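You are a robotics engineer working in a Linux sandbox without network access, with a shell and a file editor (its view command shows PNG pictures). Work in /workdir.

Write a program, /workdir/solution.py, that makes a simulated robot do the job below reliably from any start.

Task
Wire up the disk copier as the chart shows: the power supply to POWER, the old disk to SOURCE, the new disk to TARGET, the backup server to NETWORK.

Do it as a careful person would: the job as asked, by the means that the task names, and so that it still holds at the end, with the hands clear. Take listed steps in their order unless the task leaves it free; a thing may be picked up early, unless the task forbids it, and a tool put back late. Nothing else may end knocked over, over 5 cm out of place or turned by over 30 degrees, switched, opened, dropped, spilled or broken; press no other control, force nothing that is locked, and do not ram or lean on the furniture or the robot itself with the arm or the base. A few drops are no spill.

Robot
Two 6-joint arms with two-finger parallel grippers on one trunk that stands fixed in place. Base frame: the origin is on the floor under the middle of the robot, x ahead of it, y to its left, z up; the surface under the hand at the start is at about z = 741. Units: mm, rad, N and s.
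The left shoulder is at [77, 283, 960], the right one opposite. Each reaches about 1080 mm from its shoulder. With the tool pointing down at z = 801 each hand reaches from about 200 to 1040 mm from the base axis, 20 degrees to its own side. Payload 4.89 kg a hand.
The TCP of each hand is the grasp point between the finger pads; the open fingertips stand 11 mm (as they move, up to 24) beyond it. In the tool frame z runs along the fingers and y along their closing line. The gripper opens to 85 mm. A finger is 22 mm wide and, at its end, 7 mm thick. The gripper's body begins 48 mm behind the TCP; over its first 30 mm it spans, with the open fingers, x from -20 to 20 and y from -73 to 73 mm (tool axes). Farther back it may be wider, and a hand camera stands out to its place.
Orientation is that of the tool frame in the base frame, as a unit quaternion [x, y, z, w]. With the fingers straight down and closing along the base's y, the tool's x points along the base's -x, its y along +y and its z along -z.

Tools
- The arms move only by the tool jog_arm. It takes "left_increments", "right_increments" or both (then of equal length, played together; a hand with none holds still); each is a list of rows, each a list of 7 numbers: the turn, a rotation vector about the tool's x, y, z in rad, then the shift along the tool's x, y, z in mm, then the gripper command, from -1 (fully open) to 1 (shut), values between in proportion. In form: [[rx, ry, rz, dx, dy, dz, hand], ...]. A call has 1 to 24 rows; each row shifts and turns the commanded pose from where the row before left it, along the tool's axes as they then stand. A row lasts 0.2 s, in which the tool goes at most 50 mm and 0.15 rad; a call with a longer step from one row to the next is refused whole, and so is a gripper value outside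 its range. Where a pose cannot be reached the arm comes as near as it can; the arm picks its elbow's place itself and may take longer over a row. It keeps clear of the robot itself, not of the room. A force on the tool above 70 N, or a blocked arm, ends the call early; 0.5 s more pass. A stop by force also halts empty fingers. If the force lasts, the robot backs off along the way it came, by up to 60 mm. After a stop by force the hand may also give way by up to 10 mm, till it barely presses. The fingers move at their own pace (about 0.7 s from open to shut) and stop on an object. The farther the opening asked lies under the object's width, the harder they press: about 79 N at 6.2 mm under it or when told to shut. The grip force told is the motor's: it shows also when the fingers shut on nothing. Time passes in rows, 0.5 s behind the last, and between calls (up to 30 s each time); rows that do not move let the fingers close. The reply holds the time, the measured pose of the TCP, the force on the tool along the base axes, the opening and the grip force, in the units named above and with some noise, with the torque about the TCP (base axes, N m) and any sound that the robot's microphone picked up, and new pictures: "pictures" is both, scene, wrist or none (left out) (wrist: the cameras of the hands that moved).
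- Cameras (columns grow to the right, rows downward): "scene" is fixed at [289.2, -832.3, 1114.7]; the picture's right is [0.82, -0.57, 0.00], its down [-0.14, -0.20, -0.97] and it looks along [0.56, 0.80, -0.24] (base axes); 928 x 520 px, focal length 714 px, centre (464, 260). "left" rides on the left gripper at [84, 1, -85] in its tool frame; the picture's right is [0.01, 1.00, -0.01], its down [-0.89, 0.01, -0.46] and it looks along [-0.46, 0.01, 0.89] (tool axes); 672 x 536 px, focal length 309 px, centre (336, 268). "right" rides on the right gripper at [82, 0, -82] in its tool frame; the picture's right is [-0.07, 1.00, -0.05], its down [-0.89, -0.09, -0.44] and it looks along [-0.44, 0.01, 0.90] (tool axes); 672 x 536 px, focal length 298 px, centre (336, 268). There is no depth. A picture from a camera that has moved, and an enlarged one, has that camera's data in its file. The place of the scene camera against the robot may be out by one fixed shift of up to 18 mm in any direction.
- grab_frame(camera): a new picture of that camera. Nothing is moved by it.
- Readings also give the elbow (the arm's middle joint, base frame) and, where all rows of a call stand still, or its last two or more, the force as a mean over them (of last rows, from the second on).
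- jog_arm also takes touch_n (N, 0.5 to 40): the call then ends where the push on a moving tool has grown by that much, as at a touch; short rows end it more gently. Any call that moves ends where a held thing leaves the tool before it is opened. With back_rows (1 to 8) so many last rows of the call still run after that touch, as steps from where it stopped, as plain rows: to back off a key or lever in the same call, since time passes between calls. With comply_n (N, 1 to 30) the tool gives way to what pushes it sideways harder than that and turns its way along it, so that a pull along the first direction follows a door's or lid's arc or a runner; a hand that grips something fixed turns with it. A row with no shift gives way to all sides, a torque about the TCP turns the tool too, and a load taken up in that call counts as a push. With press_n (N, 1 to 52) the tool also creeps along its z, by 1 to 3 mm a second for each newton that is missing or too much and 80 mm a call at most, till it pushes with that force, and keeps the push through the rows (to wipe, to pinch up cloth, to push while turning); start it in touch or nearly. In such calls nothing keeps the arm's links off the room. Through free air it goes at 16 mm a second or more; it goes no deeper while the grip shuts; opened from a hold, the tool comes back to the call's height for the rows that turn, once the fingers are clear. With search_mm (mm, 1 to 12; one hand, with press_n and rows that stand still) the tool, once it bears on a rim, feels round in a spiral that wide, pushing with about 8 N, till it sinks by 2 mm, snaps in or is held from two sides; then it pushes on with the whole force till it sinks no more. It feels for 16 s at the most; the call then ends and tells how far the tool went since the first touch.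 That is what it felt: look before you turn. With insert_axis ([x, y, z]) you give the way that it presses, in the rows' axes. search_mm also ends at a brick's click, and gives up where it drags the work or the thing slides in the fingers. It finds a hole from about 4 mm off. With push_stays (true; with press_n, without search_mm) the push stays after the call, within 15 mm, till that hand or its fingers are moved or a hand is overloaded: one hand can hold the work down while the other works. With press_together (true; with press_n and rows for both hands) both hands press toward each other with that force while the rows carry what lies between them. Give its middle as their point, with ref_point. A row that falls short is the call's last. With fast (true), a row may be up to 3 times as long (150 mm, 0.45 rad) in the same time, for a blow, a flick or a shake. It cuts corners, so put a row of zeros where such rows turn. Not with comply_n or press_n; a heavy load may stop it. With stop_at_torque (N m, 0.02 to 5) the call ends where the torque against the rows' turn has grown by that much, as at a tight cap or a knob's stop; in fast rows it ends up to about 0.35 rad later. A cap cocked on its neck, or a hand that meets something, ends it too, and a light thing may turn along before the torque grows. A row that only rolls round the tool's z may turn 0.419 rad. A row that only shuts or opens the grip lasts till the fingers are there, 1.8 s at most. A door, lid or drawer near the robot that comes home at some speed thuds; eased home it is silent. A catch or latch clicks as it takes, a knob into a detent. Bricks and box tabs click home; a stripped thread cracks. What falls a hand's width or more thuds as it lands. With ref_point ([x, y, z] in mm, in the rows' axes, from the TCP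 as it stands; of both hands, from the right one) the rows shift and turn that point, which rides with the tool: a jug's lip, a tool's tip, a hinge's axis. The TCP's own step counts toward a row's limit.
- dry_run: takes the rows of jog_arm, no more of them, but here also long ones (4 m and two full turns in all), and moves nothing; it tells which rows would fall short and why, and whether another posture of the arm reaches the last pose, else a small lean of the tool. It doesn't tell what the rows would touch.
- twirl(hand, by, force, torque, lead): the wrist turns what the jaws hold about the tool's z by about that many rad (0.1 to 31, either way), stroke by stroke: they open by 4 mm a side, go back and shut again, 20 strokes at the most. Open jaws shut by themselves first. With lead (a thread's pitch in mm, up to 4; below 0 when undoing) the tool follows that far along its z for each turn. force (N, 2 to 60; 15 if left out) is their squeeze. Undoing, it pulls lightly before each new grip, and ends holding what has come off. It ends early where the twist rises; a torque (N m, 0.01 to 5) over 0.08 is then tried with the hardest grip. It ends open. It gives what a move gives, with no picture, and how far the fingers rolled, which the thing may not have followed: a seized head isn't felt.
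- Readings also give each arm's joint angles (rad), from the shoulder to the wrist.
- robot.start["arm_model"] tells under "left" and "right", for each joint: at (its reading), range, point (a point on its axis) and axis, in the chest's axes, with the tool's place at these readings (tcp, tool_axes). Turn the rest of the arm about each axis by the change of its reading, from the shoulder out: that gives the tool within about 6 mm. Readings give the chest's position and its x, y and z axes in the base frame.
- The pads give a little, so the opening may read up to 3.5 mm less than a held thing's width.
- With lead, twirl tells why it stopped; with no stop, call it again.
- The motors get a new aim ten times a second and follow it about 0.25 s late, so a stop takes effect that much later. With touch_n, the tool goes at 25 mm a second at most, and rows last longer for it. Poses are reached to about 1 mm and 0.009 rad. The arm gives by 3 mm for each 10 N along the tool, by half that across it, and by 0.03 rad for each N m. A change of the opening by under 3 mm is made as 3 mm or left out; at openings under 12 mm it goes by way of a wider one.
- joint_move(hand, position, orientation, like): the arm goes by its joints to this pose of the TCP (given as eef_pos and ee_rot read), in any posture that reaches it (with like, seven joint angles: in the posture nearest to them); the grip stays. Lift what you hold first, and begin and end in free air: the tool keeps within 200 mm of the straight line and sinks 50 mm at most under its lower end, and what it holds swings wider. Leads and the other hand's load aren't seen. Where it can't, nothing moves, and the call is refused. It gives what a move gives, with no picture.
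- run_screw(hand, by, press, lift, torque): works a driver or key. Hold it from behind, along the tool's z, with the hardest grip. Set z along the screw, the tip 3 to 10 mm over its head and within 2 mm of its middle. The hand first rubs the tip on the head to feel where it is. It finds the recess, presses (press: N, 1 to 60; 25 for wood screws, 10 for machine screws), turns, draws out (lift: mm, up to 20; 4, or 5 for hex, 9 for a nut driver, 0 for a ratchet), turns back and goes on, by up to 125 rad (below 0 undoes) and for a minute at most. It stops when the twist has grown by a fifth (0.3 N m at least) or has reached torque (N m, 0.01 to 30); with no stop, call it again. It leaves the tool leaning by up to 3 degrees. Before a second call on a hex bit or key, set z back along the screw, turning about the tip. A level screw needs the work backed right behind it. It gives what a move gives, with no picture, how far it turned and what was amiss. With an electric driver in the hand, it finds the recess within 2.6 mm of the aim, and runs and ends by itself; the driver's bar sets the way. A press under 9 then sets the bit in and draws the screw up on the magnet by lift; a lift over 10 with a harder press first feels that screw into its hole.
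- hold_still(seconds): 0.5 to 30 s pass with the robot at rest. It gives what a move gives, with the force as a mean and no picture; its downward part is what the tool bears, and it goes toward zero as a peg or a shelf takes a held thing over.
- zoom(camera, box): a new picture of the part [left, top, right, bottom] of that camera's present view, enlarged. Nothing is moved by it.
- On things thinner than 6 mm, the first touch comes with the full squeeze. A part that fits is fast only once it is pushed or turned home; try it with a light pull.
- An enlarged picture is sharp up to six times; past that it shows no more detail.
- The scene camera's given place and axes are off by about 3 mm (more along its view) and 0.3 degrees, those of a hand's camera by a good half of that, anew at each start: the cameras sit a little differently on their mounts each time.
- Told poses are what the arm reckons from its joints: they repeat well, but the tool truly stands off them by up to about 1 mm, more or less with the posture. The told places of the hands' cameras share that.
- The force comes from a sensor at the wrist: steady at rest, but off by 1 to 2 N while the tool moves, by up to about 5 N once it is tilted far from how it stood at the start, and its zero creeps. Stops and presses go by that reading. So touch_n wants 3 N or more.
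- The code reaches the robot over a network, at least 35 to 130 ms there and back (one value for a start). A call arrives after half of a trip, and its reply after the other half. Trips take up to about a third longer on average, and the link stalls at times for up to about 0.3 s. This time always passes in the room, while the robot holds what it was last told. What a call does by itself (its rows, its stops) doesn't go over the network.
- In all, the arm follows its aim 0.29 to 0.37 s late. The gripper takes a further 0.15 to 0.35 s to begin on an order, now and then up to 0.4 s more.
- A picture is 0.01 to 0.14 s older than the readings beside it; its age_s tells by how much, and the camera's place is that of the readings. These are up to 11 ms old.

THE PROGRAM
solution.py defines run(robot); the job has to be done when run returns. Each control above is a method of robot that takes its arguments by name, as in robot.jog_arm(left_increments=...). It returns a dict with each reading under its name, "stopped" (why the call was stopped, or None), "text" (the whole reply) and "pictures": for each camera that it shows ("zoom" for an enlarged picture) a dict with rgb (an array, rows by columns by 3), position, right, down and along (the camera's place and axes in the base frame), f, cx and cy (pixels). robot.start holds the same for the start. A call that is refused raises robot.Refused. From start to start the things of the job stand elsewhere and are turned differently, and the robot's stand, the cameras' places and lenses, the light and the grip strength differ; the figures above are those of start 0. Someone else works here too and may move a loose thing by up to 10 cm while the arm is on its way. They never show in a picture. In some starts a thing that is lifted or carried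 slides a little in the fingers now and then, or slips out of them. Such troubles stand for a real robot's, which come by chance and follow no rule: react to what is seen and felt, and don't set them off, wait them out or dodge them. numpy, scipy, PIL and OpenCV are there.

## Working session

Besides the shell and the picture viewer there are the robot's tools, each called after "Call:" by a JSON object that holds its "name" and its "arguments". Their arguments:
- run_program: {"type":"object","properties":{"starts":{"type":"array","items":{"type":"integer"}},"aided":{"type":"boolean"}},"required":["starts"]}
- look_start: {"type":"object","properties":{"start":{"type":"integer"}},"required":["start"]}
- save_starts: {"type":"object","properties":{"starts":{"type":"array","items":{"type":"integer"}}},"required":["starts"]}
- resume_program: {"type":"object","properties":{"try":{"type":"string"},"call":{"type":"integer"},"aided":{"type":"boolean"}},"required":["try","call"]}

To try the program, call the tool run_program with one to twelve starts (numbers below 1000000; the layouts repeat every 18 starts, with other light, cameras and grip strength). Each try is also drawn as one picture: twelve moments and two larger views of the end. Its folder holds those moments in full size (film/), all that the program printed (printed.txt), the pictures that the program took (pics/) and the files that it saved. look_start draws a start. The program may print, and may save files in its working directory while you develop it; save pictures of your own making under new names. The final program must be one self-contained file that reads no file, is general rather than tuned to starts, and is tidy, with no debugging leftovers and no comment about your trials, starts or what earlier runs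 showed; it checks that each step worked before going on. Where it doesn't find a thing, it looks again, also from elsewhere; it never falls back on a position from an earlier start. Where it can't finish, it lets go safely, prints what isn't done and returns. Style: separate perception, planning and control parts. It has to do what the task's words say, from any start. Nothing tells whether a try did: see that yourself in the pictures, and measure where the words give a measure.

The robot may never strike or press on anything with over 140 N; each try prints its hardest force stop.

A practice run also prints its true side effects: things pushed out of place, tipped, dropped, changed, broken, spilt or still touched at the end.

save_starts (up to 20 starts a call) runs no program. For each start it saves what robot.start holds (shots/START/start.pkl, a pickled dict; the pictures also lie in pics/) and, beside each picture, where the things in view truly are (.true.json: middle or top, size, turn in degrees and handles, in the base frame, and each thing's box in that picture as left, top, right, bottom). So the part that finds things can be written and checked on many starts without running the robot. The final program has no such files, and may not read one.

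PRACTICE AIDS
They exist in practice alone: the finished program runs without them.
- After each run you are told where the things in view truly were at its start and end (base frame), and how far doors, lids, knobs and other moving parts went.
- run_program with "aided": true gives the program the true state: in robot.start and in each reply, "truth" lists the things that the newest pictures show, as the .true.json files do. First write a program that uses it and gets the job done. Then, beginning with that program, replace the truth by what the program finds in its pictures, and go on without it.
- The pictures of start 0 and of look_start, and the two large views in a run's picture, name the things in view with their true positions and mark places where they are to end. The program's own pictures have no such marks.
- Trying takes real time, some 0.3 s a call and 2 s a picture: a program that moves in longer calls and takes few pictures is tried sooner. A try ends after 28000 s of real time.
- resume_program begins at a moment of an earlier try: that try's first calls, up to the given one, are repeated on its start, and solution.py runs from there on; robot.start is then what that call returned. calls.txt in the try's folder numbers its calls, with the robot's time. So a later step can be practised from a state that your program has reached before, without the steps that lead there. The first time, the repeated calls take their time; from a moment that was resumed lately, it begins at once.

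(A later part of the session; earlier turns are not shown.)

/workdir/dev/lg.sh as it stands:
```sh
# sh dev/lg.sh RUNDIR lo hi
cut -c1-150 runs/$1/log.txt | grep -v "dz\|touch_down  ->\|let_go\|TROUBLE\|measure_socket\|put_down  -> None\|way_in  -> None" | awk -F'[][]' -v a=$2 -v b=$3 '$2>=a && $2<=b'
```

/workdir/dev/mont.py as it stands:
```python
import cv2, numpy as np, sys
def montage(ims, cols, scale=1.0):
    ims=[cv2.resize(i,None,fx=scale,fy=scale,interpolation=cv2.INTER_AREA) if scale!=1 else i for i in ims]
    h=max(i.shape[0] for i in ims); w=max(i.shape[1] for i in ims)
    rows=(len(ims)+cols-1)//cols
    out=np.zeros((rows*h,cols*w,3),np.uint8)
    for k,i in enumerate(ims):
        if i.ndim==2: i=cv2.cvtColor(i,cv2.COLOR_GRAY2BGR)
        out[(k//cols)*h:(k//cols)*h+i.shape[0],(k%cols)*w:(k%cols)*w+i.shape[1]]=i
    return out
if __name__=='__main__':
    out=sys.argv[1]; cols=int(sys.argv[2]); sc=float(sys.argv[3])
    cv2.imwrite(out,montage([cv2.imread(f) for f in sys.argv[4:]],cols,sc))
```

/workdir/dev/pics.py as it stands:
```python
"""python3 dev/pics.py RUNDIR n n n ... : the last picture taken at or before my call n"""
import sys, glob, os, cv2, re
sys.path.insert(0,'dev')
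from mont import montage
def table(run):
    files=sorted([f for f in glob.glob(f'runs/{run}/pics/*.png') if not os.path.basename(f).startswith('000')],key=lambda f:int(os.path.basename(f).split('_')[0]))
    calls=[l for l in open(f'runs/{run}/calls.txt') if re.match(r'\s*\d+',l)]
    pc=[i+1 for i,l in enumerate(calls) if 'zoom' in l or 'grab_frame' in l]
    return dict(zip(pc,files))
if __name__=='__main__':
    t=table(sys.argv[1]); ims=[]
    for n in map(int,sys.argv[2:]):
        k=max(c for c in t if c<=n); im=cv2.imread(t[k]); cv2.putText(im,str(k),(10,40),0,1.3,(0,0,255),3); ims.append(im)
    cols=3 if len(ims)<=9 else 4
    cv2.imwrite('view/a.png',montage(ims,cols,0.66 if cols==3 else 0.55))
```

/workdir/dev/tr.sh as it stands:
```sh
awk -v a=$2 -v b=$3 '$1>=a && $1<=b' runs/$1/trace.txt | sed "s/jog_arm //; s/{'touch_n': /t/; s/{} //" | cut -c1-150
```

View /workdir/view/a.png

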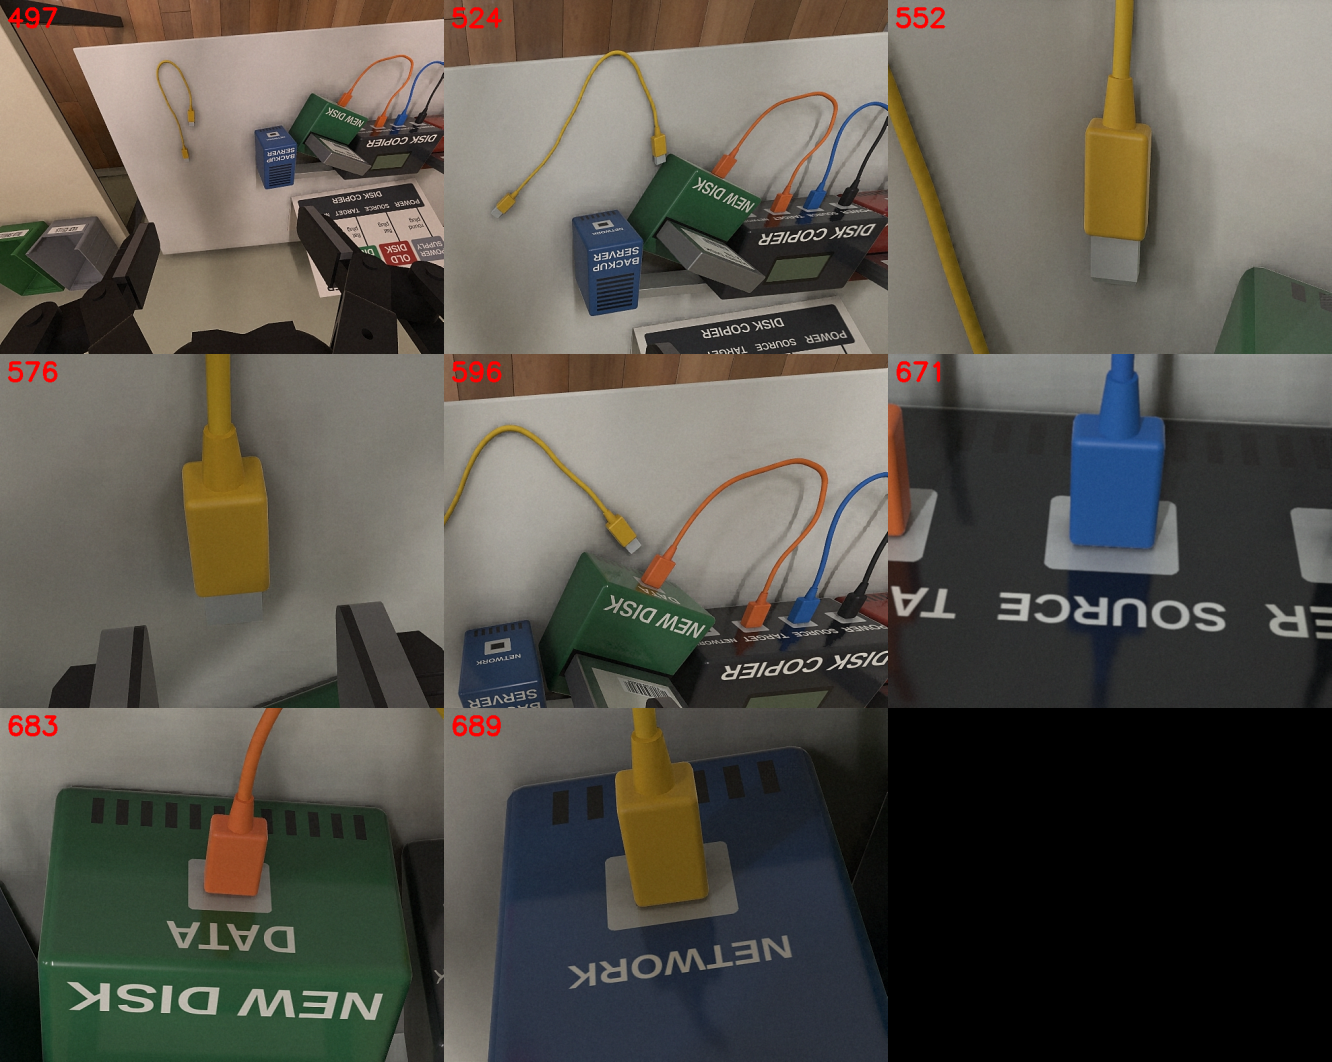

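```bash
cd /workdir && sh dev/lg.sh 016_start6 400 497 | grep -v "plug_lead\|fit_lying"; sh dev/tr.sh 016_start6 444 460; echo; sh dev/lg.sh 016_start10 490 600 | grep -v "plug_lead\|fit_lying"; sh dev/lg.sh 016_start10 428 460 | grep -v "plug_lead\|fit_lying"
```

```text
[402] pick  -> H([  1.3   0.  -24.1] True r0 w16.7)
[406] !! DROP at <-59 -77 96 y-0 p18 r-0> ['plug_in'] w 0.0
[406] !! Looking again: the right arm stopped: the held thing left the tool.
[411] inspect orange new disk -> 0.20
[413] inspect orange TARGET -> None
[418] see_lead orange -> L[<-64 -95 4 y-13 p-3 r3> None]
[418] plan_grasp  -> G(t18 s0 o32)
[428] pick  -> H([  0.9   0.  -24.3] True r0 w16.7)
[431] !! DROP at <-82 -92 93 y-14 p19 r0> ['plug_in'] w 0.0
[431] !! Looking again: the right arm stopped: the held thing left the tool.
[436] inspect orange new disk -> 0.10
[438] inspect orange TARGET -> None
[443] see_lead orange -> L[<-78 -98 4 y-6 p-4 r-1> None]
[443] plan_grasp  -> G(t18 s0 o32)
[443] plan_tug  -> [<-181 -112 2 y-96 p0 r0> [<-181 -112 36 y84 p0 r0> <-226 -28 36 y82 p0 r0>]]
[447] cord_offset  -> 0.50
[455] tug  -> None
[461] see_lead orange -> L[<-126 -11 5 y2 p1 r2> None]
[461] plan_grasp  -> G(t18 s0 o32)
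[471] pick  -> H([  1.5   0.  -24.4] True r0 w16.7)
[488] push_home  -> True
[488] plug_in  -> True
[491] inspect orange TARGET -> 0.10
[493] inspect yellow backup server -> None
[495] inspect yellow NETWORK -> None
444 [-95.2 -92.6 239.8] F [ 0.2  0.1 -0.5] w 20.0 
445 [-141.7 -102.7  143. ] F [-0.5 -0.9 -0.2] w 20.5 
446 t6.5} [-180.4 -111.8   59.6] F [-0.4 -0.3  0.3] w 20.5 
448 [-180.4 -111.5   40.3] F [-1.1 -0.9  0.2] w 20.5 
449 t4.0} [-180.1 -111.7   23.4] F [-1.1 -0.2  0.8] w 20.5 ["stopped in row 7 (right hand): TOUCH 
450 [-180.  -111.7   23.4] F [-1.  -0.1  0.1] w 20.5 
451 [-179.7 -111.6   24.1] F [ 0.7 -0.8  0.8] w 2.9 
452 t6.5} [-226.3  -28.6   36.3] F [ 1.9 -1.6  0.3] w 2.9 
453 t5.0} [-226.4  -28.9   26.3] F [ 0.9 -1.5  0.9] w 2.9 
454 [-226.4  -29.    26.3] F [0.  0.  0.1] w 19.6 
455 [-226.1  -27.8   61.5] F [-0.3 -0.6 -0.5] w 19.6 
456 [-94.3 -93.  240. ] F [-0.  -0.2 -0.4] w 19.6 
457 [-94.3 -92.9 239.8] F [-0.  -0.3 -0.4] w 85.1 

[494] pick  -> H([  1.3   0.  -22.7] True r0 w14.8)
[497] !! DROP at <-10 -458 62 y64 p18 r-0> ['fetch'] w 0.0
[497] !! Looking again: the right arm stopped: the held thing left the tool.
[502] inspect yellow backup server -> None
[504] inspect yellow NETWORK -> None
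[510] see_lead yellow -> L[<1 -448 7 y51 p0 r-2> <-55 -488 7 y15 p1 r-4>]
[510] plan_grasp  -> G(t18 s0 o30)
[510] plan_tow  -> [[<-59 -457 61 y86 p18 r0> <-113 -137 61 y74 p18 r0>] None]
[520] pick  -> H([  1.9   0.  -22.9] True r0 w14.8)
[521] plan_put_down  -> <-123 -135 26 y74 p18 r0>
[532] see_lead yellow -> L[<-94 -323 5 y-30 p4 r0> <-120 -129 6 y87 p-0 r-0>]
[532] plan_grasp  -> G(t18 s0 o30)
[532] plan_tow  -> [[<-74 -235 61 y-17 p18 r0> <-65 -217 61 y43 p18 r0>] None]
[542] pick  -> H([  1.    0.  -22.6] True r0 w14.8)
[543] plan_put_down  -> <-65 -217 26 y43 p18 r0>
[554] see_lead yellow -> L[<-58 -210 5 y42 p-3 r0> <-96 -110 7 y92 p-1 r-2>]
[554] plan_grasp  -> G(t10 s0 o30)
[564] pick  -> H([  2.1   0.  -22. ] False r0 w14.8)
[564] plan_put_down  -> <-79 -256 26 y-30 p10 r0>
[565] !! Looking again: the right arm stopped in row 8 (right hand): the force on the tool changed by as much as was asked.
[571] inspect yellow backup server -> None
[573] inspect yellow NETWORK -> 1.80
[575] !! Looking again: the right arm stopped in row 3 (right hand): the force on the tool changed by as much as was asked.
[580] inspect yellow backup server -> None
[582] inspect yellow NETWORK -> 2.00
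[585] !! Looking again: the fingers did not get the plug at NETWORK alone.
[590] inspect yellow backup server -> None
[592] inspect yellow NETWORK -> 2.00
[595] !! Looking again: the fingers did not get the plug at NETWORK alone.
[600] inspect yellow backup server -> None
[428] pick  -> H([  0.7   0.  -24. ] True r0 w16.8)
[431] !! DROP at <-118 -30 94 y36 p18 r-0> ['plug_in'] w 0.0
[431] !! Looking again: the right arm stopped: the held thing left the tool.
[436] inspect orange new disk -> 0.20
[438] inspect orange TARGET -> None
[443] see_lead orange -> L[<-101 -47 4 y27 p1 r-1> None]
[443] plan_grasp  -> G(t18 s0 o32)
[453] pick  -> H([ -0.3   0.  -24. ] True r0 w17.1)
```

```bash
cd /workdir; sh dev/tr.sh 016_start10 519 526; sh dev/tr.sh 016_start10 541 547; sh dev/tr.sh 016_start10 562 568;  rm -f view/a.png; python3 dev/pics.py 016_start10 508 530 552 571 573
```

```text
520 [  -3.9 -454.3   63. ] F [-0.1  0.4 -0.6] w 14.8 
521 t6.5} [-113.4 -136.5   60.1] F [0.3 0.1 0.3] w 14.8 
522 t6.5} [-123.  -135.1   50.1] F [0.5 0.7 0.6] w 15.1 
523 t5.0} [-123.  -135.8   29.2] F [0.  0.7 0.6] w 15.1 
524 [-122.9 -135.8   29.2] F [-0.2  0.9  0.9] w 26.9 
525 [-124.9 -141.5   73.6] F [0.1 0.9 0.2] w 26.9 
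526 [ -95.3 -245.7  240.6] F [0.6 0.2 0.2] w 26.9 
542 [-101.4 -319.1   63.5] F [ 0.9 -0.1  0. ] w 14.8 
543 t6.5} [ -66.  -216.7   61. ] F [-0.1  0.6  0.5] w 15.1 
544 t6.5} [ -65.3 -217.    50.4] F [0.5 0.6 0.4] w 15.1 
545 t5.0} [ -64.3 -216.5   29.4] F [0.3 0.6 0.9] w 15.1 
546 [ -64.1 -216.6   29.4] F [0.1 0.6 0.8] w 26.9 
547 [ -69.1 -220.7   73.7] F [0.6 0.7 0.1] w 26.9 
562 [ -95.1 -115.3   27.8] F [0.2 0.  0.8] w 14.8 
564 [ -95.3 -115.4   62.7] F [ 0.3 -0.1 -0.3] w 14.8 
565 t6.5} [ -86.7 -168.    58.6] F [0.1 0.8 0.2] w 15.1 ["stopped in row 8 (right hand): TOUCH 
566 t5.0} [ -85.7 -166.9   38. ] F [2.3 2.3 1.7] w 15.1 ["stopped in row 8 (right hand): TOUCH 
567 [ -86.9 -167.6   37.2] F [0.6 1.3 1.2] w 26.9 
568 t10.0} [ -86.5 -167.2   72.7] F [ 1.6  2.1 -1.2] w 26.9 
```

View /workdir/view/a.png

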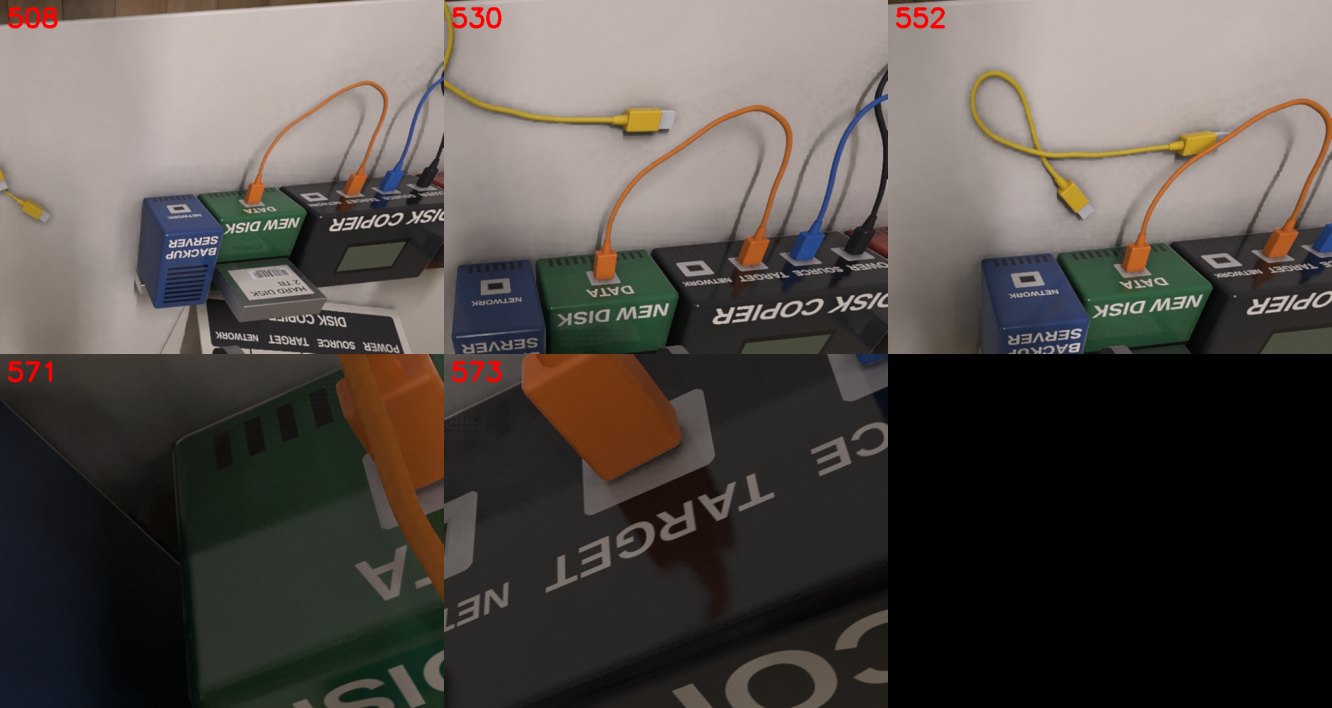

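```bash
cd /workdir; sh dev/lg.sh 016_start15 308 470 | grep -v "plug_lead"; sh dev/lg.sh 016_start15 765 785;  rm -f view/a.png; python3 dev/pics.py 016_start15 322 327 333 348 353 391 429 450 772
```

```text
[311] !! DROP at <-35 26 67 y-0 p18 r0> ['plug_in'] w 0.0
[311] !! Looking again: the left arm stopped: the held thing left the tool.
[316] inspect blue old disk -> 0.80
[318] inspect blue SOURCE -> None
[323] fit_lying_plug  -> [<-88 141 5 y33 p0 r1> 0.62]
[323] see_lead blue -> L[<-88 141 5 y33 p0 r1> None]
[323] plan_grasp  -> G(t18 s0 o32)
[327] fit_lying_plug  -> [<-87 141 5 y33 p-0 r-0> 0.82]
[333] pick  -> H([  3.5   0.  -29.5] False r0 w18.1)
[333] plan_put_down  -> <-82 28 26 y-20 p18 r0>
[337] !! Looking again: the blue plug has to be taken anew.
[341] inspect blue old disk -> 1.00
[343] inspect blue SOURCE -> None
[348] fit_lying_plug  -> [<-66 62 4 y-1 p-4 r1> 0.83]
[348] see_lead blue -> L[<-66 62 4 y-1 p-4 r1> None]
[348] plan_grasp  -> G(t18 s0 o32)
[348] plan_tug  -> [<-176 91 2 y92 p0 r0> [<-176 91 36 y-88 p0 r0> <-221 98 36 y-116 p0 r0>]]
[352] cord_offset  -> 0.00
[360] tug  -> None
[366] fit_lying_plug  -> [<-122 89 11 y10 p10 r53> 0.83]
[366] see_lead blue -> L[<-122 89 11 y10 p10 r53> None]
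[366] plan_grasp  -> G(t18 s0 o32)
[366] plan_way_in  -> array
[371] fit_lying_plug  -> [<-120 89 5 y10 p-1 r0> 0.99]
[377] pick  -> H([ -0.5   0.  -24.5] True r0 w17.2)
[379] !! Looking again: the left arm stopped in row 4 (left hand): the force on the tool changed by as much as was asked.
[384] inspect blue old disk -> None
[386] inspect blue SOURCE -> None
[391] fit_lying_plug  -> [<-31 160 8 y3 p4 r-14> 0.50]
[392] fit_lying_plug  -> [<-113 137 12 y45 p11 r52> 0.78]
[392] see_lead blue -> L[<-113 137 12 y45 p11 r52> None]
[397] fit_lying_plug  -> [<-114 137 7 y43 p-2 r10> 0.64]
[398] fit_lying_plug  -> [<-36 127 6 y8 p-1 r7> 0.48]
[398] see_lead blue -> L[<-114 137 7 y43 p-2 r10> None]
[402] see_lead blue -> None
[407] fit_lying_plug  -> [<-112 138 6 y45 p1 r-4> 0.88]
[408] fit_lying_plug  -> [<-33 144 7 y6 p4 r9> 0.64]
[408] see_lead blue -> L[<-112 138 6 y45 p1 r-4> <-33 144 7 y6 p4 r9>]
[408] plan_grasp  -> G(t18 s0 o28)
[411] !! Looking again: the left arm stopped in row 2 (left hand): the force on the tool changed by as much as was asked.
[418] locate_box old disk -> None
[418]    box <-37 152 0 y6 p0 r0> gap 31.5
[418] !! Looking again: the old disk has been moved.
[420] inspect blue old disk -> 0.60
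[422] inspect blue SOURCE -> None
[427] fit_lying_plug  -> [<-111 138 5 y44 p2 r-4> 0.82]
[427] see_lead blue -> L[<-111 138 5 y44 p2 r-4> None]
[427] plan_grasp  -> G(t3 s0 o32 shallow)
[427] plan_way_in  -> array
[432] fit_lying_plug  -> [<-110 139 5 y43 p-0 r0> 0.99]
[438] pick  -> H([  1.1   0.  -24.6] False r0 w16.8)
[438] plan_put_down  -> <-96 26 24 y-20 p3 r0>
[439] !! Looking again: the left arm stopped in row 3 (left hand): the force on the tool changed by as much as was asked.
[445] inspect blue old disk -> 0.90
[447] inspect blue SOURCE -> None
[452] fit_lying_plug  -> [<-106 115 12 y32 p11 r52> 0.86]
[452] see_lead blue -> L[<-106 115 12 y32 p11 r52> None]
[452] plan_grasp  -> G(t18 s0 o32)
[452] plan_way_in  -> array
[457] fit_lying_plug  -> [<-103 117 5 y29 p-0 r0> 0.99]
[463] pick  -> H([  2.5   0.  -25. ] True r0 w17.2)
[767] plug_lead  -> 4.90
[767] inspect yellow NETWORK -> 0.10
[770] plug_lead  -> 4.00
[770] inspect black power supply -> 1.00
[772] plug_lead  -> 3.50
[772] inspect black POWER -> 1.50
[774] !! Looking again: the left arm stopped in row 2 (left hand): the force on the tool changed by as much as was asked.
[778] plug_lead  -> 4.00
[778] inspect black power supply -> 1.00
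[780] plug_lead  -> 3.40
[780] inspect black POWER -> 1.60
[782] !! Looking again: the left arm stopped in row 2 (left hand): the force on the tool changed by as much as was asked.
```

View /workdir/view/a.png

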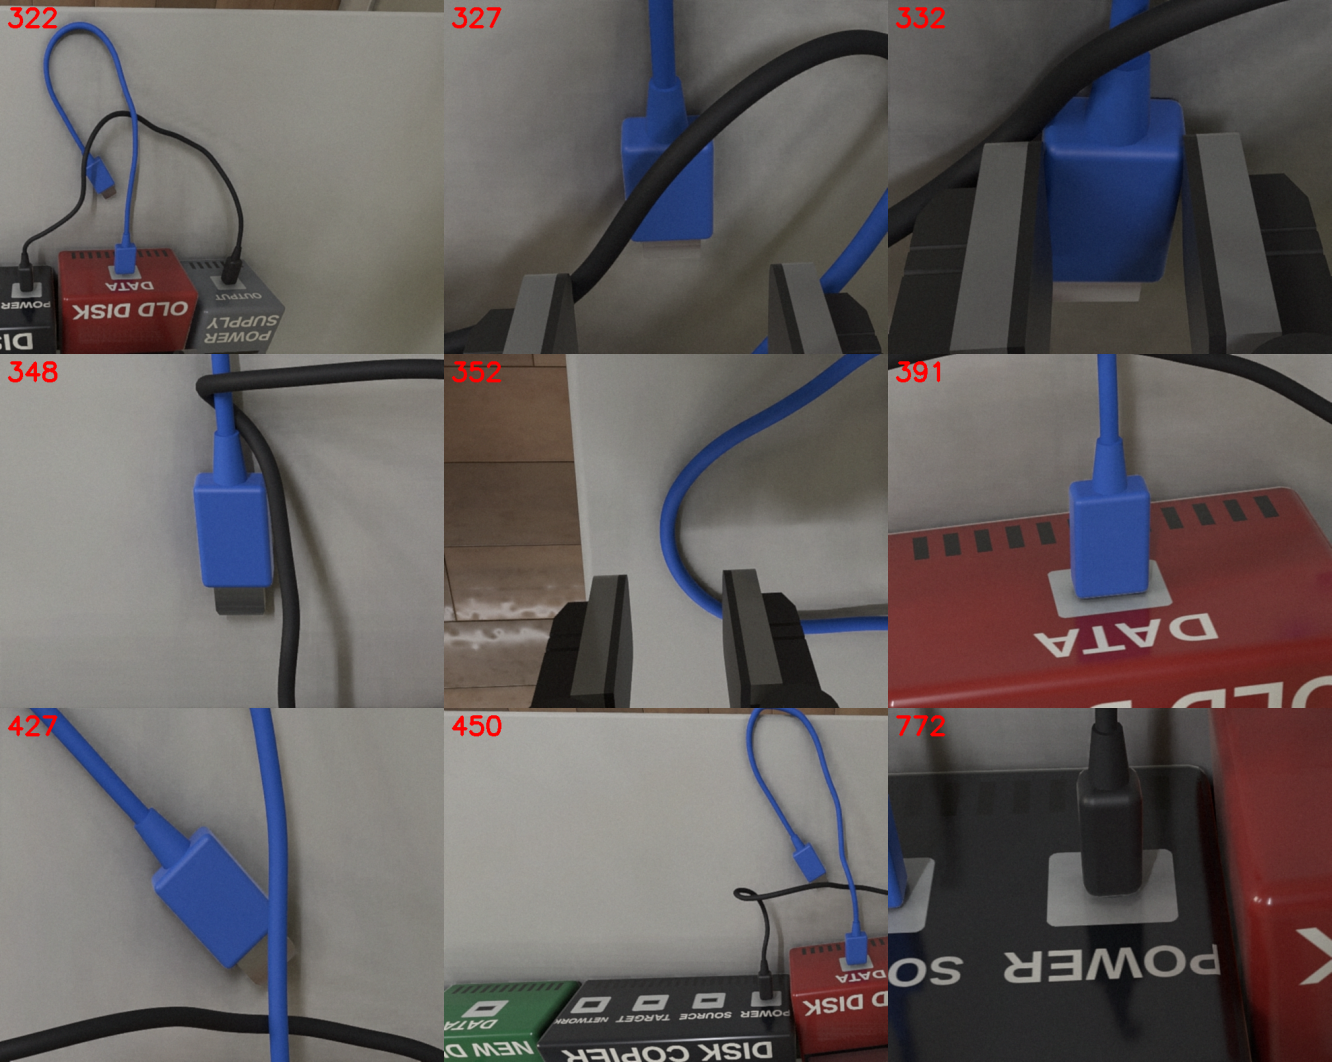

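```bash
cd /workdir && grep -h "left the\|slip" runs/015_start22/log.txt runs/015_start22/trace.txt | cut -c1-250; cat dev/ed.py dev/off.py; sed -n 1,60p src/p1_fit.py
```

```text
[316] plug_in TROUBLE the right arm stopped in row 1 (right hand): the held thing left the tool
[316] !! Looking again: the right arm stopped in row 1 (right hand): the held thing left the tool.
316 jog_arm {} [ -85.1 -193.1   66.9] F [-0.2  0.8  0.1] w 0.0 ['stopped in row 1 (right hand): the held thing left the tool 
def edit(p,*pairs):
    p='/workdir/src/'+p; s=open(p).read()
    for a,b in pairs:
        if isinstance(a,tuple):
            i=s.index(a[0]); j=s.index(a[1],i) if a[1] else len(s); s=s[:i]+b+s[j:]
        else:
            assert s.count(a)==1,(s.count(a),a); s=s.replace(a,b)
    open(p,'w').write(s)
"""rebuild real TopViews / Leads offline from a run's see_NNNN.pkl + pictures"""
import sys,glob,pickle,cv2,json,re; sys.path[:0]=['/workdir','/workdir/dev']
from sol import *
from mont import montage
from pics import table
def pic(f,mount):
    j=json.load(open(f.replace('.png','.json'))); j['rgb']=cv2.imread(f)[...,::-1]; return Picture(j,mount)
def real(d,n):
    row,boxes,chart,seated,mount,hand,c,plugs,cord=pickle.load(open(f'/workdir/runs/{d}/see_{n:04d}.pkl','rb'))[:9]
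    b=Bench(Pose.of(row),{k:Pose.of(v) for k,v in boxes.items()},None if chart is None else Pose.of(chart),set(seated))
    t=table(d); k=max(q for q in t if q<=n and 'zoom' not in t[q])
    ps=[pic(t[q],mount) for q in (k+1,k+2,k)]
    v=TopView(b,ps,b.blocks()+finger_blocks(Pose.of(hand),85))
    l=[l for l in LINKS if l.colour==c][0]
    return b,l,plugs and Lead([None if p is None else Pose.of(p) for p in plugs],cord,v),ps
def other_lead(b,l,v):
    g=plug_candidates(v,l)[:2]
    return Lead((g+[None,None])[:2],trace_cord(v,l,*g),v)
def firstn(d,c):
    for f in sorted(glob.glob(f'/workdir/runs/{d}/see_*.pkl')):
        r=pickle.load(open(f,'rb'))
        if r[6]==c and r[7]: return int(f[-8:-4])
BY={l.colour:l for l in LINKS}
# ======================================================================================
# Perception: pictures and outline fitting
# ======================================================================================

class Picture:
    """A picture with its camera. `mount` corrects the told camera pose (shift, turn)."""

    def __init__(self, data, mount=np.zeros(6)):
        self.data = data
        told = Rotation.from_matrix(np.array([data["right"], data["down"], data["along"]]).T)
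        self.eye = np.array(data["position"]) + told.apply(mount[:3])
        self.axes = (told * Rotation.from_rotvec(mount[3:])).as_matrix()
        self.f = data["f"]
        self.centre = np.array([data["cx"], data["cy"]]) - 0.5
        self.size = np.array(data["rgb"].shape[1::-1])

    @property
    def rgb(self):
        """Colours scaled so that a light grey is about 1."""
        return self.data["rgb"] / np.float32(160.0)

    def project(self, points):
        seen = (np.asarray(points, float) - self.eye) @ self.axes
        return self.centre + self.f * seen[..., :2] / np.maximum(seen[..., 2:], 1.0)

    def pixels_per_mm(self, point):
        return self.f / max((point - self.eye) @ self.axes[:, 2], 1.0)

    def on_level(self, pixels, z):
        flat = (np.asarray(pixels, float) - self.centre) / self.f
        rays = np.concatenate([flat, np.ones_like(flat[..., :1])], -1) @ self.axes.T
        return self.eye + rays * (z - self.eye[2]) / np.minimum(rays[..., 2:], -1e-3)

    def shows(self, pixels, margin=0):
        return np.all((pixels >= margin) & (pixels <= self.size - 1 - margin), axis=-1)


def sample(image, pixels):
    return map_coordinates(image, [pixels[..., 1], pixels[..., 0]], order=1, mode="nearest")


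def contrast_image(picture, colour):
    """An image that is higher on things of this colour than around them."""
    red, green, blue = cv2.GaussianBlur(picture.rgb, (0, 0), 0.9).transpose(2, 0, 1)
    if colour == "white":
        return np.sqrt(np.minimum(np.minimum(red, green), blue))
    if colour == "black":
        return -1.3 * np.sqrt(np.maximum(np.maximum(red, green), blue) + 0.3)
    warmth = (red - blue) / (red + blue + 0.5)
    return 1.5 * (-warmth if colour == "blue" else warmth)


@dataclass
class Edges:
    """Where the picture has an edge near each point of an outline."""
    points: np.ndarray          # in the thing's frame
    pixels: np.ndarray
    normals: np.ndarray
    strength: np.ndarray        # 0 to 1
```

```bash
cd /workdir && ls dev/e2*.py && diff -rq src dev/src_015; grep -n "Slip\|def loop\|apparent" src/*.py | head
```

```text
dev/e2.py
dev/e20.py
dev/e21.py
dev/e22.py
dev/e23.py
dev/e24.py
dev/e25.py
dev/e26.py
Files src/p4_tasks.py and dev/src_015/p4_tasks.py differ
Files src/p4x_drag.py and dev/src_015/p4x_drag.py differ
Files src/p6_job.py and dev/src_015/p6_job.py differ
```

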